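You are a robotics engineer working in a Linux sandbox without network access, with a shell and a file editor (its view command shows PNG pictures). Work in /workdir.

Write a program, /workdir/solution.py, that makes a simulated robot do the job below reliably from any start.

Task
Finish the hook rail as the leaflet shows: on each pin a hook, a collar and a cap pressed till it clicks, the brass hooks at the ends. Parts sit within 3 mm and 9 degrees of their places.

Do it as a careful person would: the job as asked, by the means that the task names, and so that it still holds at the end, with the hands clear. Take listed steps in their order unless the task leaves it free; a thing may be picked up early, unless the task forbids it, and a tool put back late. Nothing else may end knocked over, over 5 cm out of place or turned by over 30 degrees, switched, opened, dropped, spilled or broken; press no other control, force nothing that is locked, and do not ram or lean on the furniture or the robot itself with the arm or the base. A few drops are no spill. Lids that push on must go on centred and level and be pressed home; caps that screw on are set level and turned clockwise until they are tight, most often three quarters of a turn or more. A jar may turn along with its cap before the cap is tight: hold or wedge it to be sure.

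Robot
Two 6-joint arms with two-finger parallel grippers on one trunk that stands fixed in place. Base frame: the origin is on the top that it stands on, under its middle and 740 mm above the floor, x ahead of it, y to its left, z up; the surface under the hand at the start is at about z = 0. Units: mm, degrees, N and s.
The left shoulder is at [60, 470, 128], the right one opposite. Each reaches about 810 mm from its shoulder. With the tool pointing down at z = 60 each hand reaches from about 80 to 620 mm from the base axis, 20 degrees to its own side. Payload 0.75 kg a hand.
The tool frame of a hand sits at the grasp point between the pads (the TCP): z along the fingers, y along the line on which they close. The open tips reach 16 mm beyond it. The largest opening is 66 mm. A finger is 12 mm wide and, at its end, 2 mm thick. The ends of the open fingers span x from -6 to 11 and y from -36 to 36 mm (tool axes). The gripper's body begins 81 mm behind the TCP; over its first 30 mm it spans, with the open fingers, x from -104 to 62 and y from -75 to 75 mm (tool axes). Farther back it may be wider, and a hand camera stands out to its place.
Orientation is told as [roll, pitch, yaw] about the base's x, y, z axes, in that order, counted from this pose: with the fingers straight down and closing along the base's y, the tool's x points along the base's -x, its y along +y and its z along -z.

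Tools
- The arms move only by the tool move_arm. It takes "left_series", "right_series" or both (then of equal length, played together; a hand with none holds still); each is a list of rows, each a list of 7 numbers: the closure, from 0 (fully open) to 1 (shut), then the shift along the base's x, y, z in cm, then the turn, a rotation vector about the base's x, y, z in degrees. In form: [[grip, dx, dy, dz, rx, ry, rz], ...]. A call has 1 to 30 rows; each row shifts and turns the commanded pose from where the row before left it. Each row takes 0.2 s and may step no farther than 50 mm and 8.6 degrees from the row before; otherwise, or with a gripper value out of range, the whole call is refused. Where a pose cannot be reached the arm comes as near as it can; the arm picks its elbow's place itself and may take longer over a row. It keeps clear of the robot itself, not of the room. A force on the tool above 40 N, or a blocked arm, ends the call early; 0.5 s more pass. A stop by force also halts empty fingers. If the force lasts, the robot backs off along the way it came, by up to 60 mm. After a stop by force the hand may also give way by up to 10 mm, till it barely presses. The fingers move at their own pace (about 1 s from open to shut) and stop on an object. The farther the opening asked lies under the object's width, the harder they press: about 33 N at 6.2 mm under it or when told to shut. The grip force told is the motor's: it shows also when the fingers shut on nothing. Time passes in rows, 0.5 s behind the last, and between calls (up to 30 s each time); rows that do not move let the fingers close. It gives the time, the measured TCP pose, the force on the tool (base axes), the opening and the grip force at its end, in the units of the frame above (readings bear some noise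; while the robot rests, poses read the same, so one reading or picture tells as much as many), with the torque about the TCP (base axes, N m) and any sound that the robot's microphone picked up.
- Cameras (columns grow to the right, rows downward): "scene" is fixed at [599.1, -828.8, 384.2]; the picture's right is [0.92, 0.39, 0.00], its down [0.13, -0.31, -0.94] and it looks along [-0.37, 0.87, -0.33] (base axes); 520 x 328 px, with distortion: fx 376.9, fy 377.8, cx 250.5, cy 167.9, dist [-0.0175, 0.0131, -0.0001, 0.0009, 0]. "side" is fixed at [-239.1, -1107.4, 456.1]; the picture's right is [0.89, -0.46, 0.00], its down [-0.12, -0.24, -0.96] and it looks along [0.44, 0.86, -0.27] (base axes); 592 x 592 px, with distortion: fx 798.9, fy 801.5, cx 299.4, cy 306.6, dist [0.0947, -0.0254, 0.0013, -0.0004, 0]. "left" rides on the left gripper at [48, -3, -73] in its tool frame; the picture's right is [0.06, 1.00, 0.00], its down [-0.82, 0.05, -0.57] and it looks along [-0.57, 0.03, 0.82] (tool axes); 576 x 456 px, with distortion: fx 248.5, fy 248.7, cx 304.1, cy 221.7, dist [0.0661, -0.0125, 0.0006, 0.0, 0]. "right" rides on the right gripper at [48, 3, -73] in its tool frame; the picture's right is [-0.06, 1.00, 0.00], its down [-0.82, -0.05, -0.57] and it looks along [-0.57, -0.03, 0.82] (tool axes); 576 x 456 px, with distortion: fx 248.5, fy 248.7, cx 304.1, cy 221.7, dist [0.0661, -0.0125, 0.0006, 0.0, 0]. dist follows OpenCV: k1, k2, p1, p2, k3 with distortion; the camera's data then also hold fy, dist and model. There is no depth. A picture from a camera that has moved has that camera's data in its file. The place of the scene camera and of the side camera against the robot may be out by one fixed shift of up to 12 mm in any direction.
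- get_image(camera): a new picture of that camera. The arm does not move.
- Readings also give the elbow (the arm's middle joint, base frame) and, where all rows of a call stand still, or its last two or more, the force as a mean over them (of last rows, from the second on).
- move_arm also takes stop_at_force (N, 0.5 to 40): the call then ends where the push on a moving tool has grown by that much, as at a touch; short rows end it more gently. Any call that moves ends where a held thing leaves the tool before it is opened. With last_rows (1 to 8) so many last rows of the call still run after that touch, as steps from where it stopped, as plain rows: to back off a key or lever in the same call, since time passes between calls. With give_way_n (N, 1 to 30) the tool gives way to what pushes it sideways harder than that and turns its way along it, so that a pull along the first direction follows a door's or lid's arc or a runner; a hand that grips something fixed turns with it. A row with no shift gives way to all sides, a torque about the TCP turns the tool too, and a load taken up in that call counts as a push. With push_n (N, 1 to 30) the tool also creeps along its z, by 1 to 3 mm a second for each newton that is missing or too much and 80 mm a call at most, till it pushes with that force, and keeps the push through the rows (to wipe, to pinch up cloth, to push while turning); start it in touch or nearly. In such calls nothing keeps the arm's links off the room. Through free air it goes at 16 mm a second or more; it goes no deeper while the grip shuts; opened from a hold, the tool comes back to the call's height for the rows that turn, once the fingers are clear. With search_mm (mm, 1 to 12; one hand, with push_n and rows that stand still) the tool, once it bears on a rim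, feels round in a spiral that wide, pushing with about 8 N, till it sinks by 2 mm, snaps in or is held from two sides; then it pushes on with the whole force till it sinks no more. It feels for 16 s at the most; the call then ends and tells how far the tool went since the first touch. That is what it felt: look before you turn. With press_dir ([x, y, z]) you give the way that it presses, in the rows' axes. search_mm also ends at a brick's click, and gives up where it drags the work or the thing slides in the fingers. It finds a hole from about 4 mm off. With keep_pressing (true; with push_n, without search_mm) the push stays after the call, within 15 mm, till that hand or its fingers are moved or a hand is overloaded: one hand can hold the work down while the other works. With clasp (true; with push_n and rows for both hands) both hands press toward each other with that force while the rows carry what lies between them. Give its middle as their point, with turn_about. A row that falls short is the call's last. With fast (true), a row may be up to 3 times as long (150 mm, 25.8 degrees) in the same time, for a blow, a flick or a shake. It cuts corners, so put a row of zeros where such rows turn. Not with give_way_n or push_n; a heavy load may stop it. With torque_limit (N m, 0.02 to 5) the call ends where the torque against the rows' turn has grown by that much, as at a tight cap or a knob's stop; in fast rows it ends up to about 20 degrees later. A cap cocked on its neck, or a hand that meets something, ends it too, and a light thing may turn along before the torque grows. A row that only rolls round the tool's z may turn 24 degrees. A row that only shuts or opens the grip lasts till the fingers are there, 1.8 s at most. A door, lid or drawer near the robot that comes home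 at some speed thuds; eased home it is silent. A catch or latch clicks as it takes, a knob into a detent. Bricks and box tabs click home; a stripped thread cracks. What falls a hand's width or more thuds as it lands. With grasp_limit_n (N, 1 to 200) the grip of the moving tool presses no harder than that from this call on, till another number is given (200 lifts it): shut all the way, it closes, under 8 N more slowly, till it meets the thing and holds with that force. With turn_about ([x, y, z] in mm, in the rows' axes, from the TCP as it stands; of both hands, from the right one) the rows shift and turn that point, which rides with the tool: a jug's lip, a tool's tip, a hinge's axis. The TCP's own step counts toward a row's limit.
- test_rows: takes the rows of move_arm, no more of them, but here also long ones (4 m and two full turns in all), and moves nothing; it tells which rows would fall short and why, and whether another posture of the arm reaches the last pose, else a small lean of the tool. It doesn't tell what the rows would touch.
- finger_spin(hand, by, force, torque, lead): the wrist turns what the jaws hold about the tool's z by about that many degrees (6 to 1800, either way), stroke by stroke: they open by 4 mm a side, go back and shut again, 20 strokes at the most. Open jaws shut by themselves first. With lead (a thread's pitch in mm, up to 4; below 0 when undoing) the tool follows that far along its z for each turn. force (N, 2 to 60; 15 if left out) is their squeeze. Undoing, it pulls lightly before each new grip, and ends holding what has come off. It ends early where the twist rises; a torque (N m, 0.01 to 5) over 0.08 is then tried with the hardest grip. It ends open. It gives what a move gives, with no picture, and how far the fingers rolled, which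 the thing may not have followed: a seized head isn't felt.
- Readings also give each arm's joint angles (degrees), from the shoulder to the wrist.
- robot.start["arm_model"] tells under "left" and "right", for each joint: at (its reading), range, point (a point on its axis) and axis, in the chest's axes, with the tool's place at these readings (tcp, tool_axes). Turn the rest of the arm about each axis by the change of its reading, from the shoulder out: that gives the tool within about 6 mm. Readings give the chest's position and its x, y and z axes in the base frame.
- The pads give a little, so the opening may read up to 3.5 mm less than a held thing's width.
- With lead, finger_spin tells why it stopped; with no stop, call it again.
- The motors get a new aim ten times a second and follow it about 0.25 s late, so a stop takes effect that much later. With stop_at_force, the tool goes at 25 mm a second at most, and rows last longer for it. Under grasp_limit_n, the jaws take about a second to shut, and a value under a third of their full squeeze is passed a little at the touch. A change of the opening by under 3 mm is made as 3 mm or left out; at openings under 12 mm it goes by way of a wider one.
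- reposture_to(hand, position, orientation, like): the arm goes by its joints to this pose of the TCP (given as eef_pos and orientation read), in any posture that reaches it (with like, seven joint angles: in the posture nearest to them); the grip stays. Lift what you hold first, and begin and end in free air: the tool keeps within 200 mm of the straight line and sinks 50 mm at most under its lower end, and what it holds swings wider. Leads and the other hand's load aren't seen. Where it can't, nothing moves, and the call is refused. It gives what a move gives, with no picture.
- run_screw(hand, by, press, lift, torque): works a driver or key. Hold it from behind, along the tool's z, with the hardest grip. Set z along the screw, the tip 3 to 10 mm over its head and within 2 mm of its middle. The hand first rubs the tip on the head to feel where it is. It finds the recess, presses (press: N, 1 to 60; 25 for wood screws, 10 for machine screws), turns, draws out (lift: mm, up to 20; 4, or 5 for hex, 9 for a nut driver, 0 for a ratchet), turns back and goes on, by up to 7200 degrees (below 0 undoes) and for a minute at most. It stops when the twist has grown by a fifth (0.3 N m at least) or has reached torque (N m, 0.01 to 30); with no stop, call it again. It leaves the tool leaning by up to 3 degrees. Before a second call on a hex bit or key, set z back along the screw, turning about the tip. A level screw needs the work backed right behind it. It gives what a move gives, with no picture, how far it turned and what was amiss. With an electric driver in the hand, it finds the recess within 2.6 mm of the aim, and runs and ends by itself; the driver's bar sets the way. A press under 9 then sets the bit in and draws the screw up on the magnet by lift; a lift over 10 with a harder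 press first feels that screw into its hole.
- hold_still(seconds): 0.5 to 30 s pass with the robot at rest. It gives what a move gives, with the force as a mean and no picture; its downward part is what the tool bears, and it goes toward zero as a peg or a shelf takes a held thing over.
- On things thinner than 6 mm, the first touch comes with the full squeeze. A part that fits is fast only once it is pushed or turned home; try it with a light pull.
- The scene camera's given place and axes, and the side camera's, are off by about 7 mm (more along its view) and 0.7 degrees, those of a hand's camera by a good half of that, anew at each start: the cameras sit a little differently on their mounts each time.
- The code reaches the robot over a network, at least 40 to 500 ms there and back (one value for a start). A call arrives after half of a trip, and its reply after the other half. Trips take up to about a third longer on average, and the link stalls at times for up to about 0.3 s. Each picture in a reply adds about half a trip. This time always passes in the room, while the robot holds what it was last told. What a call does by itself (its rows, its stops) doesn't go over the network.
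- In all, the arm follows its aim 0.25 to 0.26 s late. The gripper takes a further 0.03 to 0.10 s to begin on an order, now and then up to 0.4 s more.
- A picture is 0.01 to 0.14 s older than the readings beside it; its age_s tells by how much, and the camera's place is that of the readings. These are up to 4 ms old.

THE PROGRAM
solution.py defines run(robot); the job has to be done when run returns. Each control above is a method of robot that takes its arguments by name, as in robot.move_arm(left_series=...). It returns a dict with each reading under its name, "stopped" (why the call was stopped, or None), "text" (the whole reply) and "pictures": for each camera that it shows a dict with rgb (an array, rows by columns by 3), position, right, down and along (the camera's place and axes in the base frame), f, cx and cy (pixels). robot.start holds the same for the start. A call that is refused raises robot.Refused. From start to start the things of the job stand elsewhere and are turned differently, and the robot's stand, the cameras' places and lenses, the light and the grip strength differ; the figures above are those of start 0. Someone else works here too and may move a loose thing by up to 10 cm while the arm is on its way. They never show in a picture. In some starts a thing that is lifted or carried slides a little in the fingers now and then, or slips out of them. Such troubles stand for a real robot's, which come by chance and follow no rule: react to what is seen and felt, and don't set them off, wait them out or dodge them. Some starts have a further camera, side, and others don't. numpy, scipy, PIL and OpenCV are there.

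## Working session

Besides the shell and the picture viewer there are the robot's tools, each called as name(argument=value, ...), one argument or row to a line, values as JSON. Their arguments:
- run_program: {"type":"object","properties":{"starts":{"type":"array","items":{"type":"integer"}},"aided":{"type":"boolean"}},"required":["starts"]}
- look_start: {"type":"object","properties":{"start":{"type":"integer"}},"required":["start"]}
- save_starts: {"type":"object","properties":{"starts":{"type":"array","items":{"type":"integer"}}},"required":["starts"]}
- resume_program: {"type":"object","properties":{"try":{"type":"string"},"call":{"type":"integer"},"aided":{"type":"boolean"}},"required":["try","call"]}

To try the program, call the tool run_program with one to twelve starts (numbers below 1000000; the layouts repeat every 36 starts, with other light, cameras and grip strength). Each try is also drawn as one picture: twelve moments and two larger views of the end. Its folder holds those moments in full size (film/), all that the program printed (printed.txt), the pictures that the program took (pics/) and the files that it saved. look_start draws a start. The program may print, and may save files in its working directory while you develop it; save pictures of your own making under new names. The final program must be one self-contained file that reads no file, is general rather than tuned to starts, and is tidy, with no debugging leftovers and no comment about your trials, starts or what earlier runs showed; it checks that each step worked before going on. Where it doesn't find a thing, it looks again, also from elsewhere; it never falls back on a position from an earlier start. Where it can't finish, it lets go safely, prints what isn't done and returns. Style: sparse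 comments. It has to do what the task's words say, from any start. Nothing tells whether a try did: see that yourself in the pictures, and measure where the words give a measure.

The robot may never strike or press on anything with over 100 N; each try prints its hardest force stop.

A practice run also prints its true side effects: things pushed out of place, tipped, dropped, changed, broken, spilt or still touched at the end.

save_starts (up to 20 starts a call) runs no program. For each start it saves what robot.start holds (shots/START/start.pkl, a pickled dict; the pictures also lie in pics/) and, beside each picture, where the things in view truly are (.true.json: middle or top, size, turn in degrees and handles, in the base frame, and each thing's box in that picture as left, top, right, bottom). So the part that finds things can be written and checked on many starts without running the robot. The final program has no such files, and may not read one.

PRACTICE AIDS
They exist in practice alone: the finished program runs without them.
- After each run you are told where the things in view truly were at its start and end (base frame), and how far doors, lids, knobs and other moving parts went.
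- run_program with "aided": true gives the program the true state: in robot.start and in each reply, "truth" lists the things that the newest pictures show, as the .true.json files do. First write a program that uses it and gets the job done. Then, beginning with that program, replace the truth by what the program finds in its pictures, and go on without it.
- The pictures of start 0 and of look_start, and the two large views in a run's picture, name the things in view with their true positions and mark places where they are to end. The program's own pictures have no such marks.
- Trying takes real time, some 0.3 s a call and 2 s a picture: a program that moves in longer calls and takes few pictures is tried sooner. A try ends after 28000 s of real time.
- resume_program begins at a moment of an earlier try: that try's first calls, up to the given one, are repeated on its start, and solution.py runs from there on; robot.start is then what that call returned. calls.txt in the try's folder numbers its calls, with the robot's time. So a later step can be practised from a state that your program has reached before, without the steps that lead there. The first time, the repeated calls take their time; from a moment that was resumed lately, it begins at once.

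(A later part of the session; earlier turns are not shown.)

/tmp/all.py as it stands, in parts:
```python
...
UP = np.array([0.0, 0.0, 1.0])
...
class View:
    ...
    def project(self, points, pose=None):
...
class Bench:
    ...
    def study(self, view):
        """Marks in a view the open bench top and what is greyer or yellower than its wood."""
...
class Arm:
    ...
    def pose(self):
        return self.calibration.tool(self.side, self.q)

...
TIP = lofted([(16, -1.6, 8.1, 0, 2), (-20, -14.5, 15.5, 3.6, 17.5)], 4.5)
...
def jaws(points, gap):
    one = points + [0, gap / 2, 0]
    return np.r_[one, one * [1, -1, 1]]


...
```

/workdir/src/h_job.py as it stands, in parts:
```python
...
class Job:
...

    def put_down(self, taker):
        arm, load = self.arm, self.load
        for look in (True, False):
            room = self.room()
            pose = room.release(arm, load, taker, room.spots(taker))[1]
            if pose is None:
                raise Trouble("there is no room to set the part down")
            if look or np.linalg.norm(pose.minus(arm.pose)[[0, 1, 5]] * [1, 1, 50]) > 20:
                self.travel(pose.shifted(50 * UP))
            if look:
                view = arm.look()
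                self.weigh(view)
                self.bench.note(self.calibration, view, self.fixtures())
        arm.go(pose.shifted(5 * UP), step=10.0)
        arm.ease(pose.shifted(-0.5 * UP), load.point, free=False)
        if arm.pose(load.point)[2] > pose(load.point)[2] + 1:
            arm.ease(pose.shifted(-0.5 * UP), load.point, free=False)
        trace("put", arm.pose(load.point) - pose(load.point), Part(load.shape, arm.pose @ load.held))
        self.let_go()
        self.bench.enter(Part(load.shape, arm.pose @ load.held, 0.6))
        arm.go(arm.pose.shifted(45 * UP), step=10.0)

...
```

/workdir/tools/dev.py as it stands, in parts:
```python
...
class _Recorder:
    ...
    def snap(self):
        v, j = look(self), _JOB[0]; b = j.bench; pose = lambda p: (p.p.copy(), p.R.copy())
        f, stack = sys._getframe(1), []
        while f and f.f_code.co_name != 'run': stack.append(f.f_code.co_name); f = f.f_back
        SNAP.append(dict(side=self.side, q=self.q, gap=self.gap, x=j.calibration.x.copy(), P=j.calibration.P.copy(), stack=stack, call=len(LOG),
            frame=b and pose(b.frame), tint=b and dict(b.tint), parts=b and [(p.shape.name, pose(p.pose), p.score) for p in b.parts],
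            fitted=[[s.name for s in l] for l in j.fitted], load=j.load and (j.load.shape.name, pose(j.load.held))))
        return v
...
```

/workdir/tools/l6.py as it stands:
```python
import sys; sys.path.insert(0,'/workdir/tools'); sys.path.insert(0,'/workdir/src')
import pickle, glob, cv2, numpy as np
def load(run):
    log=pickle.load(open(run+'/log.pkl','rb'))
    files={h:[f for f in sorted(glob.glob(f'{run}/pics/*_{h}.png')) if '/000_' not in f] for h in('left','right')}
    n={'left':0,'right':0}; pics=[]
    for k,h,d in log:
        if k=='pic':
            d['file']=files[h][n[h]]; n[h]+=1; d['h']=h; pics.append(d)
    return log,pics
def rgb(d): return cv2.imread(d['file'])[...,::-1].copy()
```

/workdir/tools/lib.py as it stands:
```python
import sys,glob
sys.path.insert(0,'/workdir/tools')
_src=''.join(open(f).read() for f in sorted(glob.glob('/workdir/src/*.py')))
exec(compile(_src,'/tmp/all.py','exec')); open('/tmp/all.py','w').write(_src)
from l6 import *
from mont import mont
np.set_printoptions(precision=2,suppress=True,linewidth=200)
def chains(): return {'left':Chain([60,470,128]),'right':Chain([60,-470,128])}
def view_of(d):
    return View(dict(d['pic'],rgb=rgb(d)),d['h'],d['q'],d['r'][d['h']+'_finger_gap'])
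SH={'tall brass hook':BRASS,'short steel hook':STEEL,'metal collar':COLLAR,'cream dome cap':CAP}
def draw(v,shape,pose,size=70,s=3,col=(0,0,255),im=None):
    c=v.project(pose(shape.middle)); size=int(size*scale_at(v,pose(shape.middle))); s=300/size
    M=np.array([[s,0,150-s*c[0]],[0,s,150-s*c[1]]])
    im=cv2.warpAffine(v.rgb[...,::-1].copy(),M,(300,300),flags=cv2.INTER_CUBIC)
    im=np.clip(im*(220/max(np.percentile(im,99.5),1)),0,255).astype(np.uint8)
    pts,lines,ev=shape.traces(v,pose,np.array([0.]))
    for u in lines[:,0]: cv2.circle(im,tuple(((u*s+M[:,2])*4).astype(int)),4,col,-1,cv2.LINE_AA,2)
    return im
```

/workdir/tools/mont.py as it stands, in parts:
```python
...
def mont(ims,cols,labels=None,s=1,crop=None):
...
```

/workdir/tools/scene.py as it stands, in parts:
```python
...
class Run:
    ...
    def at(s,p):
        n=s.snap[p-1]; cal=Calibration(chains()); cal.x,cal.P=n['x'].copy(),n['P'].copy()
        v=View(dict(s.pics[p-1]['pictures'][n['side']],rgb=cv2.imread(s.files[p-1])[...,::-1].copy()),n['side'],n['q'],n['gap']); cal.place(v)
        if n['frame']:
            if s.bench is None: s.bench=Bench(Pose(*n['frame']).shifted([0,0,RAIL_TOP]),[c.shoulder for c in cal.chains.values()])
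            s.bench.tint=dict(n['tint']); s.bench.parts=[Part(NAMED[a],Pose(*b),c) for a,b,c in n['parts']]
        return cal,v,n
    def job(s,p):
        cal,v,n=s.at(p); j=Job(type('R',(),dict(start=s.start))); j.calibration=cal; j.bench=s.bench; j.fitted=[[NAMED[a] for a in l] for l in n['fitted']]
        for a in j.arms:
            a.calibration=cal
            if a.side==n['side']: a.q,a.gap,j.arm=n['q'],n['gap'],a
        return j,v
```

```bash
cd /workdir; cat tools/build.sh tools/scene.py tools/pp.py tools/ed.py; cat tools/dev.py; ls runs | tail -40
```

```text
#!/bin/sh
# build.sh dev|final
cd /workdir
if [ "$1" = final ]; then cat src/*.py | grep -v '^ *trace(' > solution.py; else cat src/*.py tools/dev.py > solution.py; fi
python -m py_compile solution.py && python -m pyflakes solution.py 2>/dev/null | head
import sys,pickle; sys.path.insert(0,'/workdir/tools')
from lib import *
from pp import files
NAMED={s.name:s for s in (BRASS,STEEL,COLLAR,CAP)}
class Run:
    def __init__(s,name):
        s.name=name; d='/workdir/runs/'+name; s.start,s.log=pickle.load(open(d+'/log.pkl','rb')); s.snap=pickle.load(open(d+'/snap.pkl','rb')); s.files=files(name)
        s.pics=[r for k,a,r in s.log if k=='pic']; s.bench=None; s.trace=open(d+'/trace.txt').read().split('\n')
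    def where(s,*names): return [p+1 for p,n in enumerate(s.snap) if n['stack'][0] in names or n['stack'][0]=='look_round' and n['stack'][1] in names]
    def truth(s,p): return [t for t in s.pics[p-1].get('truth') or [] if t['name'] in SH]
    def at(s,p):
        n=s.snap[p-1]; cal=Calibration(chains()); cal.x,cal.P=n['x'].copy(),n['P'].copy()
        v=View(dict(s.pics[p-1]['pictures'][n['side']],rgb=cv2.imread(s.files[p-1])[...,::-1].copy()),n['side'],n['q'],n['gap']); cal.place(v)
        if n['frame']:
            if s.bench is None: s.bench=Bench(Pose(*n['frame']).shifted([0,0,RAIL_TOP]),[c.shoulder for c in cal.chains.values()])
            s.bench.tint=dict(n['tint']); s.bench.parts=[Part(NAMED[a],Pose(*b),c) for a,b,c in n['parts']]
        return cal,v,n
    def job(s,p):
        cal,v,n=s.at(p); j=Job(type('R',(),dict(start=s.start))); j.calibration=cal; j.bench=s.bench; j.fitted=[[NAMED[a] for a in l] for l in n['fitted']]
        for a in j.arms:
            a.calibration=cal
            if a.side==n['side']: a.q,a.gap,j.arm=n['q'],n['gap'],a
        return j,v
import sys,glob; sys.path.insert(0,'/workdir/tools')
from mont import *
def files(run): return sorted((f for f in glob.glob(f'/workdir/runs/{run}/pics/*.png') if '/000_' not in f),key=lambda f:int(f.split('/')[-1].split('_')[0]))
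if __name__=='__main__':
    # pp.py cols scale crop|- run:p,p,p ...
    cols,s=int(sys.argv[1]),float(sys.argv[2]); crop=None if sys.argv[3]=='-' else list(map(int,sys.argv[3].split(',')))
    ims,labs=[],[]
    for a in sys.argv[4:]:
        run,ps=a.split(':'); F=files(run)
        for p in ps.split(','): ims.append(F[int(p)-1]); labs.append(run.split('start')[1]+' p'+p)
    cv2.imwrite('/tmp/m.png',mont(ims,cols,labs,s=s,crop=crop))
def sub(f,a,b,n=1):
    f='/workdir/src/'+{'a':'a_geometry','b':'b_calibration','c':'c_rail','d':'d_shapes','e':'e_bench','f':'f_arm','g':'g_planner','h':'h_job'}[f]+'.py'
    s=open(f).read(); assert s.count(a)==n,(f,a,s.count(a)); open(f,'w').write(s.replace(a,b))
def between(f,a,z,b):
    """replaces from a up to (not including) z"""
    f='/workdir/src/'+{'a':'a_geometry','b':'b_calibration','c':'c_rail','d':'d_shapes','e':'e_bench','f':'f_arm','g':'g_planner','h':'h_job'}[f]+'.py'
    s=open(f).read(); assert s.count(a)==1,(f,a,s.count(a)); i=s.index(a); j=s.index(z,i+1) if z else len(s); open(f,'w').write(s[:i]+b+s[j:])


import pickle as _pickle, traceback as _traceback, time as _time
LOG, _STATE = [], dict(t=0, pics=0, truth=[], out=None, cpu=0)
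_NAMES = {'tall brass hook': BRASS, 'short steel hook': STEEL, 'metal collar': COLLAR, 'cream dome cap': CAP}
def _num(v): return '[' + ' '.join('%.1f' % x if abs(x) >= 1 or x == 0 else '%.2f' % x for x in np.ravel(v)) + ']'
def _fmt(a):
    if isinstance(a, Part):
        P = a.points; c = (P.min(0) + P.max(0)) / 2
        s = '<%s %.2f %d,%d,%d t%d' % (a.shape.name[:5], a.score, *c, np.degrees(np.arccos(np.clip(a.pose.R[2, 2], -1, 1))))
        T = [t for t in _STATE['truth'] if t['name'] in _NAMES and np.linalg.norm(t['centre'] - c) < 25]
        if T:
            t = min(T, key=lambda t: np.linalg.norm(t['centre'] - c))
            s += ' |%s%d,%d,%d t%d' % ('' if _NAMES[t['name']] is a.shape else 'WRONG ', *(c - t['centre']).round(), t['tilt'])
        return s + '>'
    if isinstance(a, Grasp): return '<w%.0f o%.0f pt%s lean%.0f c%.1f>' % (a.width, a.opening, _num(a.point), np.degrees(np.arccos(-a.pose.R[2, 2])), a.cost)
    if isinstance(a, (np.ndarray, list, tuple)): return _num(a)
    if isinstance(a, (float, np.floating)): return '%.2f' % a
    return str(a)
def trace(*args):
    _STATE['out'].write('%d c%d p%d ' % (_STATE['t'], len(LOG), _STATE['pics']) + ' '.join(map(_fmt, args)) + '\n'); _STATE['out'].flush()
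class _Recorder:
    def __init__(self, robot): self.robot, self.start, self.Refused = robot, robot.start, robot.Refused
    def keep(self, kind, args, r):
        slim = {k: v for k, v in r.items() if k not in ('pictures', 'text')}
        slim['pictures'] = {c: {k: v for k, v in p.items() if k != 'rgb'} for c, p in (r.get('pictures') or {}).items()}
        LOG.append((kind, args, slim)); _STATE['t'] = r.get('time_s', _STATE['t'])
        if kind == 'pic': _STATE['pics'] += 1; _STATE['truth'] = r.get('truth') or []
        if kind == 'move' and (r.get('heard') or r.get('stopped')): trace('!!', r.get('heard'), r.get('stopped'))
        return r
    def move_arm(self, **k): return self.keep('move', k, self.robot.move_arm(**k))
    def get_image(self, **k): return self.keep('pic', k, self.robot.get_image(**k))
_run = run
def run(robot, out=None):
    _STATE['out'] = out or open('trace.txt', 'w')
    try: _run(_Recorder(robot))
    except Exception:
        if out: raise
        trace(_traceback.format_exc()); print('CRASH', _traceback.format_exc()[-300:])
    finally:
        trace('END cpu', _time.process_time())
        if not out: _pickle.dump(SNAP, open('snap.pkl', 'wb'))
        if not out: _pickle.dump(({k: v for k, v in robot.start.items() if k != 'pictures'}, LOG), open('log.pkl', 'wb'))
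SNAP, _JOB = [], []
def _wrap():
    import sys
    init, look = Job.__init__, Arm.look
    def new(self, robot): _JOB[:] = [self]; init(self, robot)
    def snap(self):
        v, j = look(self), _JOB[0]; b = j.bench; pose = lambda p: (p.p.copy(), p.R.copy())
        f, stack = sys._getframe(1), []
        while f and f.f_code.co_name != 'run': stack.append(f.f_code.co_name); f = f.f_back
        SNAP.append(dict(side=self.side, q=self.q, gap=self.gap, x=j.calibration.x.copy(), P=j.calibration.P.copy(), stack=stack, call=len(LOG),
            frame=b and pose(b.frame), tint=b and dict(b.tint), parts=b and [(p.shape.name, pose(p.pose), p.score) for p in b.parts],
            fitted=[[s.name for s in l] for l in j.fitted], load=j.load and (j.load.shape.name, pose(j.load.held))))
        return v
    Job.__init__, Arm.look = new, snap
_wrap()
015_start3
015_start30
015_start31
015_start32
015_start33
015_start35
015_start5
015_start9
016_start18
017_start18
018_start18
019_start24
020_start24
021_start1000
021_start1001
021_start1002
021_start1003
021_start1004
021_start1005
021_start1006
021_start1007
021_start1008
021_start1009
021_start1010
021_start1011
022_start18
023_start18
024_start1012
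024_start1013
024_start1014
024_start1015
024_start1016
024_start1017
024_start1018
024_start1019
024_start1020
024_start1021
024_start1022
024_start1023
025_start1017
```

```bash
cd /workdir; cat src/f_arm.py src/d_shapes.py
```

```text
class Trouble(Exception):
    """A move or a step did not come out as it should."""


class Slack:
    """Learns how far each joint's aim has to lead the joint against sag and friction.
    Per joint: sag, friction, friction under load, and local changes of sag and friction;
    then the offset between the aim as reckoned here and the robot's own."""
    PRIOR = np.radians([[0, 0.15, 0], [-0.13, 0.5, 0.08], [-0.11, 0.3, 0.08],
                        [0, 0.22, 0], [0, 0.2, 0], [0, 0.18, 0]])
    SPREAD = np.radians([[0, 0.06, 0], [0.03, 0.12, 0.02], [0.05, 0.15, 0.02],
                         [0, 0.06, 0], [0, 0.06, 0], [0, 0.06, 0]])
    LOCAL = np.radians([[0.12, 0.05], [0.2, 0.1], [0.22, 0.12], [0.12, 0.05], [0.15, 0.05], [0.15, 0.05]])
    OFFSET = np.r_[1.5, 1.5, 4.0, np.radians([1.0, 1.0, 0.3])]

    def __init__(self, chain):
        self.chain = chain
        self.x = np.r_[self.PRIOR.ravel(), np.zeros(18)]
        self.P = np.diag(np.r_[self.SPREAD.ravel(), self.LOCAL.ravel(), self.OFFSET] ** 2)

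    def terms(self, q, way):
        g, H = self.chain.weights(q), np.zeros((6, 36))
        for j in range(6):
            H[j, 3 * j:3 * j + 3] = g[j], way[j], way[j] * abs(g[j])
            H[j, 18 + 2 * j:20 + 2 * j] = 1, way[j]
        H[:, 30:] = np.linalg.pinv(self.chain.jacobian(q))
        H[:, 33:] = H[:, 33:] @ self.chain.forward(q).R
        return H

    def lead(self, q, way):
        return self.terms(q, way) @ self.x

    def forget(self, travel):
        keep = np.ones(36)
        keep[18:30] = np.repeat(np.exp(-0.03 - np.degrees(travel + 0.3 * travel.max()) / 12), 2)
        self.x *= keep
        self.P *= np.outer(keep, keep)
        self.P[18:30, 18:30] += np.diag((1 - keep[18:30] ** 2) * self.LOCAL.ravel() ** 2)

    def lose_offset(self):
        self.x[30:], self.P[30:], self.P[:, 30:] = 0, 0, 0
        self.P[30:, 30:] = np.diag((2 * self.OFFSET) ** 2)

    def learn(self, q, way, lead, noise):
        H = self.terms(q, way)
        for j in np.flatnonzero(way):
            spread = H[j] @ self.P @ H[j] + noise[j] ** 2
            miss = lead[j] - H[j] @ self.x
            gain = self.P @ H[j] / max(spread, miss ** 2 / 9)
            self.x += gain * miss
            self.P -= np.outer(gain, H[j] @ self.P)


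class Arm:
    OPEN = 66.0
    GIVE = np.radians(0.16) / 1000

    def __init__(self, robot, side, calibration):
        self.robot, self.side, self.calibration = robot, side, calibration
        self.chain = calibration.chains[side]
        self.slack = Slack(self.chain)
        self.closure, self.heard = 0.0, ""
        self.take(robot.start)
        self.aim = self.read.shifted([0, 0, 8])

    def take(self, reply):
        R = Rotation.from_euler("xyz", reply[self.side + "_orientation"], degrees=True).as_matrix()
        self.read = Pose(reply[self.side + "_eef_pos"], R @ DOWN)
        self.q = self.chain.inverse(self.read)
        self.gap = reply[self.side + "_finger_gap"]
        self.reply = reply

    @property
    def pose(self):
        return self.calibration.tool(self.side, self.q)

    @property
    def clicked(self):
        return "snap" in self.heard or "click" in self.heard

    def joints(self, pose):
        return self.calibration.joints(self.side, pose)

    def margin(self, pose):
        return self.chain.margin(self.joints(pose))

    def jacobian(self, q, point):
        J = self.chain.jacobian(q + self.calibration.bias(self.side, q))
        J[:3] += np.cross(J[3:].T, self.calibration.tool(self.side, q).R @ point).T
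        return J

    def look(self):
        view = View(self.robot.get_image(camera=self.side)["pictures"][self.side], self.side, self.q, self.gap)
        self.calibration.place(view)
        return view

    def play(self, aims):
        rows = []
        for aim in aims:
            step = aim.minus(self.aim)
            n = int(max(np.linalg.norm(step[:3]) / 48, np.degrees(np.linalg.norm(step[3:])) / 8.3)) + 1
            rows += [[self.closure, *(step[:3] / n / 10), *np.degrees(step[3:] / n)]] * n
            self.aim = aim
        for batch in np.array_split(rows, (len(rows) + 29) // 30):
            try:
                self.take(self.robot.move_arm(**{self.side + "_series": batch.tolist()}))
                self.heard += str(self.reply.get("heard") or "")
                stopped = self.reply["stopped"]
            except self.robot.Refused:
                stopped = "a move was refused"
            if stopped:
                self.slack.lose_offset()
                self.aim = self.chain.forward(self.q + self.slack.lead(self.q, np.zeros(6)))
                raise Trouble(stopped)

    def follow(self, path, free=True):
        """Runs through the joint angles, then eases the aims back so that the joints stay put."""
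        start, travel = self.q, np.abs(np.diff([self.q, *path], axis=0)).sum(0)
        self.slack.forget(travel)
        aims, last, way, pace = [], self.q, np.zeros(6), np.zeros(6)
        for q in path:
            moving = np.abs(q - last) > np.radians(0.02)
            way, pace = np.where(moving, np.sign(q - last), way), np.abs(q - last)
            last = np.where(moving, q, last)
            lead = self.slack.lead(q, way)
            aims.append(self.chain.forward(q + lead))
        rest = self.slack.lead(q, 0 * way)
        self.play(aims + aims[-1:] * 2 + [self.chain.forward(q + rest)])
        if free:
            went = np.sign(self.q - start)
            crept = (went != way) & (np.abs(self.q - start) > np.radians(0.12)) & (travel < np.radians(0.7))
            self.slack.learn(self.q, np.where(crept, went, way), q + np.where(crept, rest, lead) - self.q,
                             np.radians(0.05) + 0.02 * pace)

    def line(self, q0, q1, step):
        a, b = self.chain.forward(q0), self.chain.forward(q1)
        swing = max(np.abs(q1 - q0)[3:].max(), np.linalg.norm(b.minus(a)[3:]))
        n = int(max(np.linalg.norm(b.p - a.p) / step, np.degrees(swing) / 7.5)) + 1
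        path = []
        for t in np.arange(1, n + 1) / n:
            mixed = q0 + t * (q1 - q0)
            q = self.chain.inverse(Pose(a.p + t * (b.p - a.p), self.chain.forward(mixed).R))
            path.append(q if self.chain.margin(q) > -2 and abs(q[5] - mixed[5]) < 1 else mixed)
        return path

    def go(self, *poses, step=35.0, free=True):
        path = [self.q]
        for pose in poses:
            path += self.line(path[-1], self.joints(pose), step)
        self.follow(path[1:], free)

    def ease(self, goal, point=(0, 0, 0), joints=(1, 3, 4, 5), step=4.0, free=True):
        """Brings a point of the tool to its place in the goal with few joints, for less stick-slip."""
        q, joints = self.q.copy(), list(joints)
        weights = np.r_[1, 1, float(1 in joints), 5, 5, 50]
        for _ in range(3):
            tool = self.calibration.tool(self.side, q)
            J = self.jacobian(q, point)
            miss = np.r_[goal(point) - tool(point), goal.minus(tool)[3:]]
            q[joints] += np.linalg.lstsq(J[:, joints] * weights[:, None], miss * weights, rcond=None)[0]
        if np.abs(q - self.q)[5] < np.radians(0.3):
            q[5] = self.q[5]
        n = int(np.linalg.norm(goal(point) - self.pose(point)) / step) + 1
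        self.follow([self.q + (q - self.q) * t / n for t in range(1, n + 1)], free)

    def trim(self, goal, point, within, height=1.0):
        """Corrects the place of a point of the tool, growing more lenient; gives what remains."""
        for lenience in (1.0, 1.0, 1.3, 1.6, 2.0, 2.4):
            miss = goal(point) - self.pose(point)
            lean = np.degrees(np.linalg.norm(goal.minus(self.pose)[3:]))
            if lean > 2.0 * lenience or np.hypot(*miss[:2]) > 5:
                self.go(goal, step=8)
            elif abs(miss[2]) > height * lenience:
                self.ease(goal, point)
            elif np.hypot(*miss[:2]) > within * lenience:
                self.ease(goal, point, (3, 4, 5))
            else:
                break
        return self.pose(point) - goal(point)

    def feel_down(self, origin, point, depth, enough, radii):
        """Sinks a point of the tool toward a depth over the origin; while something holds it up
        above the height that is enough, it circles with the wrist. Tells whether it got there."""
        q, J = self.q.copy(), self.jacobian(self.q, point)
        q[1] += (depth - (self.pose(point) - origin)[2]) / J[2, 1]
        self.follow([(self.q + q) / 2, q], False)
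        off = (self.pose(point) - origin)[:2]
        for radius in radii:
            if (self.pose(point) - origin)[2] < enough:
                break
            path = np.tile(q, (11, 1))
            angles = np.arange(11) * np.pi / 5
            path[:, 3:5] += np.linalg.solve(J[:2, 3:5], (radius * np.c_[np.cos(angles), np.sin(angles)] - off).T).T
            self.follow(list(path), False)
        return (self.pose(point) - origin)[2] < enough

    def press(self, q, point, force):
        """Leads the shoulder and the elbow from q by as much as a downward force bends them."""
        bend = -self.GIVE * force * self.jacobian(q, point)[2] * [0, 1, 1, 0, 0, 0]
        self.follow([q + 0.85 * bend, q + bend], False)

    def relax(self):
        self.follow([self.q], False)

    def grip(self, gap):
        self.closure = 1 - gap / self.OPEN
        self.play([self.aim] * 2)


def resample(nodes, spacing, lengths=None):
    """Evenly spaced points on a polyline, and the stretch that each lies on."""
    if lengths is None:
        lengths = np.linalg.norm(np.diff(nodes, axis=0), axis=1)
    run = np.r_[0, np.cumsum(lengths)]
    count = max(int(run[-1] / spacing), 8)
    at = (np.arange(count) + 0.5) * run[-1] / count
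    points = np.array([np.interp(at, run, column) for column in nodes.T]).T
    return points, np.searchsorted(run, at) - 1


def scale_at(view, point):
    return view.focal[0] / max((point - view.pose.p) @ view.pose.R[:, 2], 30.0)


def yawed(count, *rotations):
    return [about(2, 2 * np.pi * k / count) @ R for R in rotations for k in range(count)]


class Hook:
    """A wire loop. Its origin lies under the middle of the eye; the foot runs along -x."""
    FOOT = [[3.8, 0], [3.3, 1.9], [1.9, 3.3], [0, 3.8], [-2, 3.35], [-6.45, 2.2], [-12, 4.23], [-30, 4.23]]
    skin, seat, width, crown = 1.1, 1.0, 10.7, 1.1
    hold = Pose([-36, 0, 18.5], np.diag([1.0, -1.0, -1.0]))

    def __init__(self, name, arm, topples):
        self.name, self.topples = name, np.radians(topples)
        half = np.r_[np.c_[self.FOOT, np.full(len(self.FOOT), self.skin)], arm]
        nodes = np.r_[half, half[-2::-1] * [1, -1, 1]]
        self.points, stretch = resample(nodes, 2.2)
        self.tangents = unit(np.diff(nodes, axis=0))[stretch]
        self.middle = (self.points.min(0) + self.points.max(0)) / 2
        self.arm = np.array(arm) * [1, 0, 1]
        self.resting = yawed(36, np.eye(3), about(0, np.pi / 2), about(0, -np.pi / 2))
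        self.leaning = yawed(24, *[about(1, a) @ about(0, b) for a in np.radians([-100, -70, -35, -17, 0, 17, 35])
                                   for b in np.radians([-110, -90, -70, -25, 0, 25, 70, 90, 110])])

    def pinches(self, R):
        """Ways to take it: middle, closing axis, width and the points that each pad may touch."""
        def both(points):
            return np.array([points, points], float)
        low, high = self.arm[1:3]
        along, across = unit(high - low), np.array([0, 2.0, 0])
        knee = low + 8 * along
        ends = np.array([[[4.9, 0, 1.1]] * 2, [self.arm[0] + [-1.1, y, 0] for y in (-4.23, 4.23)]])
        return [([-35, 0, 9], [0, 1, 0], self.width, both([[-35, 0, 6], [-36.5, 0, 12]])),
                ([-36, 0, 19], [0, 1, 0], self.width, both([low])),
                (ends.mean((0, 1)), unit([1, 0, -0.07]), 43.0, ends),
                ([-18, 0, 1.1], UP, 2.2, both([[-18, 0, 1.1] + across, [-18, 0, 1.1] - across])),
                (knee, np.cross(along, [0, 1, 0]), 2.2, both([knee + across, knee - across]))]

    def tilts(self, ups):
        """Angles from standing and from lying, for upward directions in its own axes."""
        return np.arccos(np.clip(ups[:, 2], -1, 1)), np.arccos(np.clip(np.abs(ups[:, 1]), 0, 1))

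    def wires(self, view, scale):
        size = 2 * max(int(3.5 * scale), 3) + 1
        if (self.name, size) not in view.maps:
            image = view.yellow if self is BRASS else -view.warm
            image = blur(cv2.morphologyEx(blur(image, 0.5), cv2.MORPH_TOPHAT, disc(size)), size / 11)
            strongest = cv2.dilate(image * (view.hidden == 0), np.ones((3 * size, 3 * size)))
            view.maps[self.name, size] = image / np.clip(0.7 * strongest, 0.08 if self is BRASS else 0.04, 0.08)
        return view.maps[self.name, size]

    def traces(self, view, pose, offsets, shifts=0):
        """Model points, lines across them in the picture and the evidence along those lines."""
        scale = scale_at(view, pose(self.middle))
        pixels = view.project(pose(self.points))
        along = view.project(pose(self.points + self.tangents)) - pixels
        normals = unit(along)[:, ::-1] * [-1, 1]
        clear = (np.linalg.norm(along, axis=1) > 0.35 * scale) & view.sees(pose(self.points))
        lines = pixels[clear, None] + normals[clear, None] * offsets[:, None] + shifts
        return self.points[clear], lines, sample(self.wires(view, scale), lines)

    def looks(self, view, pose):
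        colour = view.stains[1] if self is BRASS else view.grey
        pixels = view.project(pose(self.points))
        return min(np.clip(sample(colour, pixels[view.shows(pixels)]), 0, 1).sum() / 12, 1.0)

    def paint(self, mask, view, pose, value, border):
        width = 2 * (border + self.skin) * scale_at(view, pose(self.middle))
        cv2.polylines(mask, [np.round(view.project(pose(self.points))).astype(np.int32)], True, value, int(width))


class Round:
    """A body of revolution about z, given by radii and heights, with its base at the origin."""
    skin, width = 0.0, 15.0

    def __init__(self, name, profile, seat=0.0, topples=0.0, reach=0.0):
        self.name, self.seat, self.topples = name, seat, np.radians(topples)
        self.hold = Pose([-3.25, 0, reach], np.diag([1.0, -1.0, -1.0]))
        self.wall, self.crown = profile[1][1], profile[-1][1]
        self.points = np.vstack([self.ring(r, z) for r, z in profile])
        self.middle = np.array([0, 0, self.crown / 2])
        self.domed = len(profile) > 2
        self.resting = [np.eye(3)] + yawed(16, about(1, np.pi / 2))
        self.resting += [DOWN] + yawed(8, about(1, 2.75)) if self.domed else []
        self.leaning = yawed(16, *[about(1, a) for a in np.radians([20, 45, 70, 110, 135])])

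    @staticmethod
    def ring(radius, z):
        angles = np.arange(36) * np.pi / 18
        return np.c_[radius * np.cos(angles), radius * np.sin(angles), np.full(36, z)]

    def pinches(self, R):
        middle, ring = np.array([0, 0, self.wall / 2]), self.ring(1, 0)
        line = np.outer([2, self.wall / 2, self.wall - 2], UP)
        rolled = [about(2, roll) @ unit(np.cross(R[2], UP)) for roll in np.radians([0, -13, 13, -26, 26])]
        axes = ring[:18:2] if abs(R[2, 2]) > 0.95 else rolled
        face = self.middle + ring[::6] * (0.1 if self.domed else 2.5)
        return ([(middle, axis, self.width, np.array([line, line])) for axis in axes]
                + [(self.middle, UP, self.crown, np.array([face, face]))])

    def tilts(self, ups):
        angles = np.arccos(np.clip(ups[:, 2] if self.domed else np.abs(ups[:, 2]), -1, 1))
        return angles, np.abs(angles - np.pi / 2)

    def outline(self, view, pose, cloud, offsets, shifts):
        pixels = view.project(pose(cloud))
        hull = cv2.convexHull(pixels.astype(np.float32), returnPoints=False).ravel()
        hull = np.r_[hull, hull[0]]
        sides = np.diff(pixels[hull], axis=0)
        lengths = np.linalg.norm(sides, axis=1) + 1e-6
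        points, stretch = resample(cloud[hull], 1.3 * scale_at(view, pose.p), lengths)
        pixels = view.project(pose(points))
        clear = view.sees(pose(points))
        normals = (unit(sides)[stretch][:, ::-1] * [1, -1])[clear, None]
        lines = pixels[clear, None] + normals * offsets[:, None] + shifts
        return points[clear], lines, lambda image: sample(image, lines + normals) - sample(image, lines - normals)

    def traces(self, view, pose, offsets, shifts=0):
        facing = unit(view.pose.p - pose(self.middle)) @ pose.R[:, 2]
        if self.domed:
            face, holed = 0.0, facing < -0.6
            points, lines, rise = self.outline(view, pose, self.points, offsets, shifts)
            contrast = np.maximum(-0.3 * rise(view.bright), 0.1 * rise(view.bright))
            found = [(points, lines, (rise(view.red) + contrast) / 0.06)]
        else:
            face, holed = self.crown * (facing > 0), abs(facing) > 0.6
            cloud = self.ring(7.5, face) if abs(pose.R[2, 2]) > 0.7 else self.points
            points, lines, rise = self.outline(view, pose, cloud, offsets, shifts)
            found = [(points, lines, (rise(view.warm) + 0.15 * np.abs(rise(view.bright))) / 0.06)]
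        if holed:
            points, lines, rise = self.outline(view, pose, self.ring(2.5, face), offsets, shifts)
            found.append((points, lines, rise(view.bright) / 0.25))
        return [np.concatenate(column) for column in zip(*found)]

    def looks(self, view, pose):
        """Grey inside, cream or metal by its kind, and with a hole just where one should show."""
        facing = unit(view.pose.p - pose(self.middle)) @ pose.R[:, 2]
        face = not self.domed and abs(pose.R[2, 2]) > 0.7
        cloud = self.ring(7.5, self.crown * (facing > 0)) if face else self.points
        inside = np.zeros(view.light.shape, np.uint8)
        pixels = view.project(pose(cloud))
        fill_hull(inside, 0.8 * pixels + 0.2 * pixels.mean(0), 1, 0)
        inside = inside > view.hidden
        if inside.sum() < 15 or np.percentile(view.bright[inside], 80) < view.dim:
            return 0.0
        fill = min(view.grey[inside].mean() / (0.7 if self.domed or face else 0.5), 1.0)
        metal = np.clip((np.percentile(view.bluish[inside], 80) - 0.1) / 0.035, 0, 1)
        size = 2 * int(3.5 * scale_at(view, pose.p)) + 3
        if ("holes", size) not in view.maps:
            view.maps["holes", size] = cv2.morphologyEx(view.bright, cv2.MORPH_BLACKHAT, disc(size))
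        hole = np.clip(view.maps["holes", size][inside].max() / 0.3 - 1, 0, 1)
        opening = -facing if self.domed else abs(facing)
        odd = hole if opening < 0.4 else 1 - hole if opening > 0.8 else 0.0
        return fill * (1 - 0.2 * (metal if self.domed else 1 - metal)) * (1 - 0.35 * odd)

    def paint(self, mask, view, pose, value, border):
        fill_hull(mask, view.project(pose(self.points)), value, border * scale_at(view, pose.p))


STEEL = Hook("steel hook", [[-37, 4.23, 7.8], [-36, 4.23, 19.1], [-24, 4.23, 34.4], [-22.2, 0, 37.5]], 20)
BRASS = Hook("brass hook", [[-36.4, 4.23, 8.7], [-35.5, 4.23, 29.1], [-23.5, 4.23, 52.3], [-21.6, 0, 55.8]], 11)
COLLAR = Round("collar", [(7.5, 0), (7.5, 9)], 3.2, 59, 18.0)
CAP = Round("cap", [(7.5, 0), (7.5, 11.5), (6.5, 13.4), (4.5, 15), (2, 15.9), (0, 16)], 13.0, 45, 19.0)
PIN, STUD = Round("pin", [(2.5, 0), (2.5, 21)]), Round("stud", [(2.5, 0), (2.5, 6)])


def moved(shape, pose, x):
    """The pose shifted by x[:3] and turned by x[3:] about the middle of the shape."""
    R = turn(x[3:]) @ pose.R
    return Pose(pose(shape.middle) + x[:3] - R @ shape.middle, R)


def crests(shape, view, pose, reach):
    """For each model point the nearest strong evidence: pixel, normal, strength and distance."""
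    offsets = np.arange(-reach - 1, reach + 1.01, 0.5)
    points, lines, evidence = shape.traces(view, pose, offsets)
    before, here, after = evidence[:, :-2], evidence[:, 1:-1], evidence[:, 2:]
    liking = np.sqrt(np.clip(here, 0, None)) * np.exp(-(offsets[1:-1] / reach) ** 2 / 2)
    best = np.where((here >= before) & (here >= after), liking, -1).argmax(1)
    a, b, c = (m[np.arange(len(best)), best] for m in (before, here, after))
    distance = offsets[best + 1] + 0.25 * np.clip((c - a) / (2 * b - a - c + 1e-9), -1, 1)
    normals = unit(lines[:, -1] - lines[:, 0])
    strength = np.clip(1.5 * b - 0.5, 0, 1) * ((b >= a) & (b >= c))
    return points, lines[:, len(offsets) // 2] + normals * distance[:, None], normals, strength, distance


def align(shape, views, pose, covariance, reaches=(3.0, 2.0, 1.2, 0.8)):
    """Fits the pose at which the shape appears in each view; covariance ties these together.
    Gives the poses, the share of the model that each view bears out, and the prior's protest."""
    information = np.linalg.inv(covariance)
    x, steps = np.zeros((len(views), 6)), [0.01] * 3 + [1e-3] * 3
    for reach in np.repeat(reaches, 2):
        normal, pull, shares = information.copy(), -information @ x.ravel(), []
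        for k, view in enumerate(views):
            scale = scale_at(view, pose(shape.middle))
            span = np.ceil(max(reach * scale, 1.5) * 2) / 2
            points, pixels, normals, strength, distance = crests(shape, view, moved(shape, pose, x[k]), span)
            r, J = slopes(lambda y: ((view.project(moved(shape, pose, y)(points)) - pixels) * normals).sum(1),
                          x[k], steps)
            w = strength / (1 + (2 * r / span) ** 2) ** 2 / 0.6 ** 2
            swell = w / (w.sum() + 1 / 0.5 ** 2)
            weighted = J * w[:, None] - np.outer(swell, w @ J)
            block = np.s_[6 * k:6 * k + 6]
            normal[block, block] += J.T @ weighted
            pull[block] -= weighted.T @ r
            close = np.exp(-(distance / (0.6 + 0.3 * scale)) ** 2 / 2)
            shares.append((strength * close).sum() / max(len(points), 25))
        x += np.linalg.solve(normal, pull).reshape(-1, 6)
    return [moved(shape, pose, y) for y in x], np.array(shares), x.ravel() @ information @ x.ravel()
```

```bash
cd /workdir; tools/build.sh dev; cat tools/lib.py | head -40; grep -n -E "=====|grasp|inspect|hover|shut|TROUBLE" runs/015_start9/trace.txt | sed -n '/cap 0/,$p' | cut -c1-200
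```

```text
import sys,glob
sys.path.insert(0,'/workdir/tools')
_src=''.join(open(f).read() for f in sorted(glob.glob('/workdir/src/*.py')))
exec(compile(_src,'/tmp/all.py','exec')); open('/tmp/all.py','w').write(_src)
from l6 import *
from mont import mont
np.set_printoptions(precision=2,suppress=True,linewidth=200)
def chains(): return {'left':Chain([60,470,128]),'right':Chain([60,-470,128])}
def view_of(d):
    return View(dict(d['pic'],rgb=rgb(d)),d['h'],d['q'],d['r'][d['h']+'_finger_gap'])
SH={'tall brass hook':BRASS,'short steel hook':STEEL,'metal collar':COLLAR,'cream dome cap':CAP}
def draw(v,shape,pose,size=70,s=3,col=(0,0,255),im=None):
    c=v.project(pose(shape.middle)); size=int(size*scale_at(v,pose(shape.middle))); s=300/size
    M=np.array([[s,0,150-s*c[0]],[0,s,150-s*c[1]]])
    im=cv2.warpAffine(v.rgb[...,::-1].copy(),M,(300,300),flags=cv2.INTER_CUBIC)
    im=np.clip(im*(220/max(np.percentile(im,99.5),1)),0,255).astype(np.uint8)
    pts,lines,ev=shape.traces(v,pose,np.array([0.]))
    for u in lines[:,0]: cv2.circle(im,tuple(((u*s+M[:,2])*4).astype(int)),4,col,-1,cv2.LINE_AA,2)
    return im
198:917 c411 p87 ===== cap 0
199:929 c415 p88 inspect right 1 <cap 0.91 385,-149,26 t0 |1,-1,0 t0>
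200:929 c415 p88 grasp True <w15 o36 pt[3.2 0.0 13.0] lean0 c0.0>
201:936 c417 p89 hover <cap 0.91 385,-149,26 t0 |1,-1,0 t0> [0.96 0.95] [0.13 -0.26 0.39 -0.00 0.01 0.08]
202:941 c420 p89 shut [0.23 0.09 0.80] 14.10 15.00
217:965 c434 p91 ===== cap 1
218:969 c436 p92 inspect right 1 <cap 0.74 279,-215,26 t0 |0,-1,0 t0>
219:969 c436 p92 grasp True <w15 o36 pt[3.2 0.0 13.0] lean0 c0.0>
220:975 c438 p93 hover <cap 0.67 279,-215,25 t0 |1,-1,0 t0> [0.97 0.93] [0.50 -0.25 -0.05 -0.00 0.00 -0.01]
221:981 c442 p93 shut [0.01 0.52 -0.07] 14.10 15.00
224:1016 c456 p95 inspect left 1 <cap 0.97 259,12,26 t0 |2,0,0 t0>
225:1016 c456 p95 grasp True <w15 o36 pt[3.2 0.0 13.0] lean0 c0.0>
226:1021 c458 p96 hover <cap 0.97 259,12,26 t0 |2,0,0 t0> [0.98 0.98] [0.06 -0.13 0.16 -0.00 0.00 0.02]
227:1031 c465 p96 shut [-0.47 0.24 0.11] 13.80 15.00
244:1057 c480 p98 ===== cap 2
245:1068 c484 p99 inspect right 1 <cap 0.92 335,-237,26 t0 |1,-1,0 t0>
246:1068 c484 p99 grasp True <w15 o36 pt[3.2 0.0 13.0] lean0 c0.0>
247:1073 c486 p100 hover <cap 0.92 335,-237,26 t0 |1,-1,1 t0> [0.96 0.95] [-0.01 -0.04 0.45 0.00 0.01 0.01]
248:1080 c490 p100 shut [0.21 -0.60 0.57] 13.50 15.00
251:1106 c502 p102 inspect left 1 <cap 0.98 258,11,26 t0 |2,0,0 t0>
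252:1106 c502 p102 grasp True <w15 o36 pt[3.2 0.0 13.0] lean0 c0.0>
253:1112 c504 p103 hover <cap 0.97 258,11,25 t0 |2,1,0 t0> [0.98 0.97] [-0.07 0.34 -0.08 -0.00 -0.00 0.01]
254:1119 c509 p103 shut [-0.03 -0.69 0.83] 13.80 15.00
271:1146 c525 p105 ===== cap 3
272:1157 c529 p106 inspect right 1 <cap 0.84 336,-363,9 t157 |2,0,1 t159>
273:1166 c531 p107 inspect right 2 <cap 0.86 336,-363,9 t158 |2,0,1 t159>
274:1166 c531 p107 grasp False <w15 o31 pt[6.0 0.0 12.0] lean25 c0.2>
275:1194 c533 p108 hover <cap 0.69 336,-363,9 t159 |2,-1,2 t159> [0.96 0.96 0.97] [-0.38 -0.14 0.39 -0.04 -0.01 -0.05]
276:1200 c536 p108 shut [0.25 -0.42 -0.44] 14.10 15.00
279:1229 c548 p110 inspect left 1 <cap 0.91 260,-32,25 t89 |1,0,1 t88>
280:1235 c550 p111 inspect left 2 <cap 0.90 260,-32,25 t89 |1,0,1 t88>
281:1235 c550 p111 grasp False <w15 o31 pt[3.2 0.0 12.0] lean10 c0.1>
282:1245 c552 p112 hover <cap 0.89 260,-33,25 t88 |2,0,1 t88> [0.97 0.95 0.96] [0.14 -0.28 0.11 -0.01 -0.00 -0.00]
283:1257 c560 p112 TROUBLE the fingers did not get down to the part
284:1267 c564 p113 inspect right 1 <cap 0.86 281,-386,8 t0 |1,0,0 t0>
285:1267 c564 p113 grasp True <w15 o36 pt[3.2 0.0 13.0] lean0 c0.1>
286:1275 c566 p114 hover <cap 0.69 281,-386,8 t0 |1,0,0 t0> [0.93 0.71] [0.09 0.19 0.37 -0.00 0.00 -0.00]
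287:1280 c569 p114 shut [0.14 0.11 -0.78] 13.80 15.00
290:1309 c581 p116 inspect left 1 <cap 0.98 259,37,26 t0 |1,1,0 t0>
291:1309 c581 p116 grasp True <w15 o36 pt[3.2 0.0 13.0] lean0 c0.0>
292:1316 c583 p117 hover <cap 0.97 259,37,26 t0 |2,1,0 t0> [0.98 0.98] [0.37 0.10 0.21 -0.00 -0.00 0.02]
293:1321 c586 p117 shut [0.06 -0.40 -0.85] 14.10 15.00
311:1345 c600 p119 ===== cap 4
312:1350 c602 p120 inspect left 1 <cap 0.56 259,-32,25 t89 |1,0,1 t88>
313:1356 c604 p121 inspect left 2 <cap 0.71 260,-33,25 t89 |1,0,1 t88>
314:1356 c604 p121 grasp False <w15 o31 pt[6.0 0.0 12.0] lean10 c0.1>
315:1367 c606 p122 hover <cap 0.77 260,-33,25 t88 |1,0,1 t88> [0.97 0.96 0.97] [0.06 -0.12 0.13 -0.01 -0.00 0.00]
316:1378 c613 p122 shut [-1.2 -0.53 -0.54] 13.80 15.00
319:1403 c624 p124 inspect left 1 <cap 0.98 252,7,26 t0 |0,2,0 t0>
320:1403 c624 p124 grasp True <w15 o36 pt[3.2 0.0 13.0] lean0 c0.0>
321:1408 c626 p125 hover <cap 0.96 252,7,26 t0 |1,1,0 t0> [0.98 0.98] [0.56 -0.13 0.32 0.01 -0.00 -0.02]
322:1416 c631 p125 shut [-0.46 -0.53 -0.11] 13.80 15.00
```

```bash
cd /workdir; ls shots | head -50; python - <<'E'
import json,glob
for s in (9,18,30,31):
    fs=glob.glob(f'/workdir/shots/{s}/pics/*.true.json')
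    seen={}
    for f in fs:
        for t in json.load(open(f)) if isinstance(json.load(open(f)),list) else json.load(open(f)).get('things',[]):
            seen[(t['name'],tuple(round(x) for x in (t.get('middle') or t.get('top') or t.get('centre'))))]=t
    for k,t in seen.items():
        if 'cap' in k[0] or 'cover' in k[0] or 'cloth' in k[0]: print(s,{a:b for a,b in t.items() if a!='box'})
E
```

```text
0
1
10
11
12
13
14
15
16
17
18
19
2
20
21
22
23
24
25
26
27
28
29
3
30
31
32
33
34
35
4
5
6
7
8
9
9 {'name': 'cream dome cap', 'centre': [384.0, -149.0, 26.0], 'size': [15.0, 15.0, 16.0], 'yaw': -135.0, 'tilt': 0, 'foot_top_z': [18.0, 34.0]}
9 {'name': 'cream dome cap', 'centre': [334.0, -237.0, 26.0], 'size': [15.0, 15.0, 16.0], 'yaw': -52.0, 'tilt': 0, 'foot_top_z': [18.0, 34.0]}
9 {'name': 'cream dome cap', 'centre': [335.0, -363.0, 8.0], 'size': [15.0, 15.0, 16.0], 'yaw': -35.0, 'tilt': 159, 'foot_top_z': [-2.0, 19.0]}
9 {'name': 'cream dome cap', 'centre': [279.0, -214.0, 26.0], 'size': [15.0, 15.0, 16.0], 'yaw': -179.0, 'tilt': 0, 'foot_top_z': [18.0, 34.0]}
9 {'name': 'cream dome cap', 'centre': [280.0, -387.0, 8.0], 'size': [15.0, 15.0, 16.0], 'yaw': 179.0, 'tilt': 0, 'foot_top_z': [0.0, 16.0]}
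18 {'name': 'cream dome cap', 'centre': [330.0, -215.0, 26.0], 'size': [15.0, 15.0, 16.0], 'yaw': 75.0, 'tilt': 0, 'foot_top_z': [18.0, 34.0]}
18 {'name': 'cream dome cap', 'centre': [336.0, -301.0, 26.0], 'size': [15.0, 15.0, 16.0], 'yaw': 15.0, 'tilt': 0, 'foot_top_z': [18.0, 34.0]}
18 {'name': 'cream dome cap', 'centre': [361.0, -428.0, 7.0], 'size': [15.0, 15.0, 16.0], 'yaw': 14.0, 'tilt': 90, 'foot_top_z': [-1.0, 16.0]}
18 {'name': 'cream dome cap', 'centre': [296.0, -185.0, 26.0], 'size': [15.0, 15.0, 16.0], 'yaw': 54.0, 'tilt': 0, 'foot_top_z': [18.0, 34.0]}
18 {'name': 'cream dome cap', 'centre': [299.0, -361.0, 26.0], 'size': [15.0, 15.0, 16.0], 'yaw': -93.0, 'tilt': 0, 'foot_top_z': [18.0, 34.0]}
30 {'name': 'cream dome cap', 'centre': [342.0, -179.0, 26.0], 'size': [15.0, 15.0, 16.0], 'yaw': -61.0, 'tilt': 0, 'foot_top_z': [18.0, 34.0]}
30 {'name': 'cream dome cap', 'centre': [371.0, -281.0, 26.0], 'size': [15.0, 15.0, 16.0], 'yaw': -161.0, 'tilt': 0, 'foot_top_z': [18.0, 34.0]}
30 {'name': 'cream dome cap', 'centre': [328.0, -423.0, 7.0], 'size': [15.0, 15.0, 16.0], 'yaw': 134.0, 'tilt': 88, 'foot_top_z': [-3.0, 18.0]}
30 {'name': 'cream dome cap', 'centre': [278.0, -194.0, 26.0], 'size': [15.0, 15.0, 16.0], 'yaw': -43.0, 'tilt': 0, 'foot_top_z': [18.0, 34.0]}
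30 {'name': 'cream dome cap', 'centre': [298.0, -292.0, 26.0], 'size': [15.0, 15.0, 16.0], 'yaw': 77.0, 'tilt': 0, 'foot_top_z': [18.0, 34.0]}
31 {'name': 'cream dome cap', 'centre': [316.0, -172.0, 26.0], 'size': [15.0, 15.0, 16.0], 'yaw': 141.0, 'tilt': 0, 'foot_top_z': [18.0, 34.0]}
31 {'name': 'cream dome cap', 'centre': [317.0, -270.0, 26.0], 'size': [15.0, 15.0, 16.0], 'yaw': 112.0, 'tilt': 0, 'foot_top_z': [18.0, 34.0]}
31 {'name': 'cream dome cap', 'centre': [304.0, -388.0, 8.0], 'size': [15.0, 15.0, 16.0], 'yaw': 14.0, 'tilt': 0, 'foot_top_z': [0.0, 16.0]}
31 {'name': 'cream dome cap', 'centre': [219.0, -199.0, 26.0], 'size': [15.0, 15.0, 16.0], 'yaw': -55.0, 'tilt': 0, 'foot_top_z': [18.0, 34.0]}
31 {'name': 'cream dome cap', 'centre': [280.0, -290.0, 26.0], 'size': [15.0, 15.0, 16.0], 'yaw': -90.0, 'tilt': 0, 'foot_top_z': [18.0, 34.0]}
```

```bash
cd /workdir; cat > tools/cloth.py <<'E'
import sys,pickle,os; sys.path.insert(0,'/workdir/tools')
from scene import *
def replay(R,p):
    """job at picture p with the cloth votes of all studied pictures up to p"""
    R.bench=None
    for k,n in enumerate(R.snap[:p]):
        if n['frame'] and n['stack'][0] in ('look_round','pick','put_down'):
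            cal,v,_=R.at(k+1); R.bench.study(v)
    return R.job(p)
def outline(im,v,bench,mask,col,z=3.0):
    cs,_=cv2.findContours(mask.astype(np.uint8),cv2.RETR_LIST,cv2.CHAIN_APPROX_NONE)
    for c in cs:
        P=bench.cells[c[:,0,1],c[:,0,0]]+z*UP
        ok=((P-v.pose.p)@v.pose.R[:,2]>20)&(np.linalg.norm((P-v.pose.p)[:,:2],axis=1)<200)
        for u in v.project(P[ok]): cv2.circle(im,tuple(np.clip(u,-999,999).astype(int)),1,col,-1)
def tips(im,v,g,col):
    for gap in (g.opening,g.width):
        for u in v.project(g.pose(jaws(TIP[:6],gap))): cv2.circle(im,tuple(u.astype(int)),1,col,-1)
def bright(v):
    im=v.rgb[...,::-1].astype(float); return np.clip(im*(235/np.percentile(im,99.5)),0,255).astype(np.uint8).copy()
E
for s in 9 18 30 31; do echo == $s; grep -E "inspect|grasp" runs/015_start$s/trace.txt | grep -A1 -E ",-(3[5-9][0-9]|4[0-9][0-9]),[0-9] " | cut -c1-120; done
OMP_NUM_THREADS=1 python - <<'E'
import sys; sys.path.insert(0,'/workdir/tools')
from cloth import *
R=Run('015_start9'); ims=[]
for p in (106,107,113,114):
    j,v=replay(R,p); im=bright(v)
    m=ndi.binary_opening(j.bench.cloth>0,iterations=4)
    outline(im,v,j.bench,m,(0,0,255))
    ims.append(im)
cv2.imwrite('/tmp/m.png',mont(ims,2,['106','107','113','114'],s=1.0))
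E
```

```text
== 9
1157 c529 p106 inspect right 1 <cap 0.84 336,-363,9 t157 |2,0,1 t159>
1166 c531 p107 inspect right 2 <cap 0.86 336,-363,9 t158 |2,0,1 t159>
1166 c531 p107 grasp False <w15 o31 pt[6.0 0.0 12.0] lean25 c0.2>
--
1267 c564 p113 inspect right 1 <cap 0.86 281,-386,8 t0 |1,0,0 t0>
1267 c564 p113 grasp True <w15 o36 pt[3.2 0.0 13.0] lean0 c0.1>
== 18
1031 c422 p96 inspect right 1 <colla 0.47 530,-371,4 t0 |4,2,-2 t90>
1037 c424 p97 inspect right 2 <colla 0.61 530,-371,7 t89 |5,3,1 t90>
1037 c424 p97 grasp False <w15 o31 pt[6.0 0.0 13.5] lean25 c0.8>
--
1444 c609 p126 inspect right 1 <cap 0.73 367,-427,7 t90 |7,0,1 t90>
1451 c611 p127 inspect right 2 <cap 0.52 367,-427,8 t90 |6,1,1 t90>
1451 c611 p127 grasp False <w15 o31 pt[3.2 0.0 12.0] lean35 c0.3>
== 30
1412 c545 p111 inspect right 1 <cap 0.82 326,-424,7 t90 |-1,-1,1 t88>
1420 c547 p112 inspect right 2 <cap 0.54 325,-423,8 t89 |-2,-1,2 t88>
1420 c547 p112 grasp False <w15 o31 pt[0.50 0.0 13.5] lean35 c0.6>
== 31
1351 c552 p111 inspect right 1 <cap 0.85 303,-384,8 t0 |-1,4,0 t0>
1351 c552 p111 grasp False <w15 o31 pt[0.50 0.0 15.0] lean15 c1.7>
```

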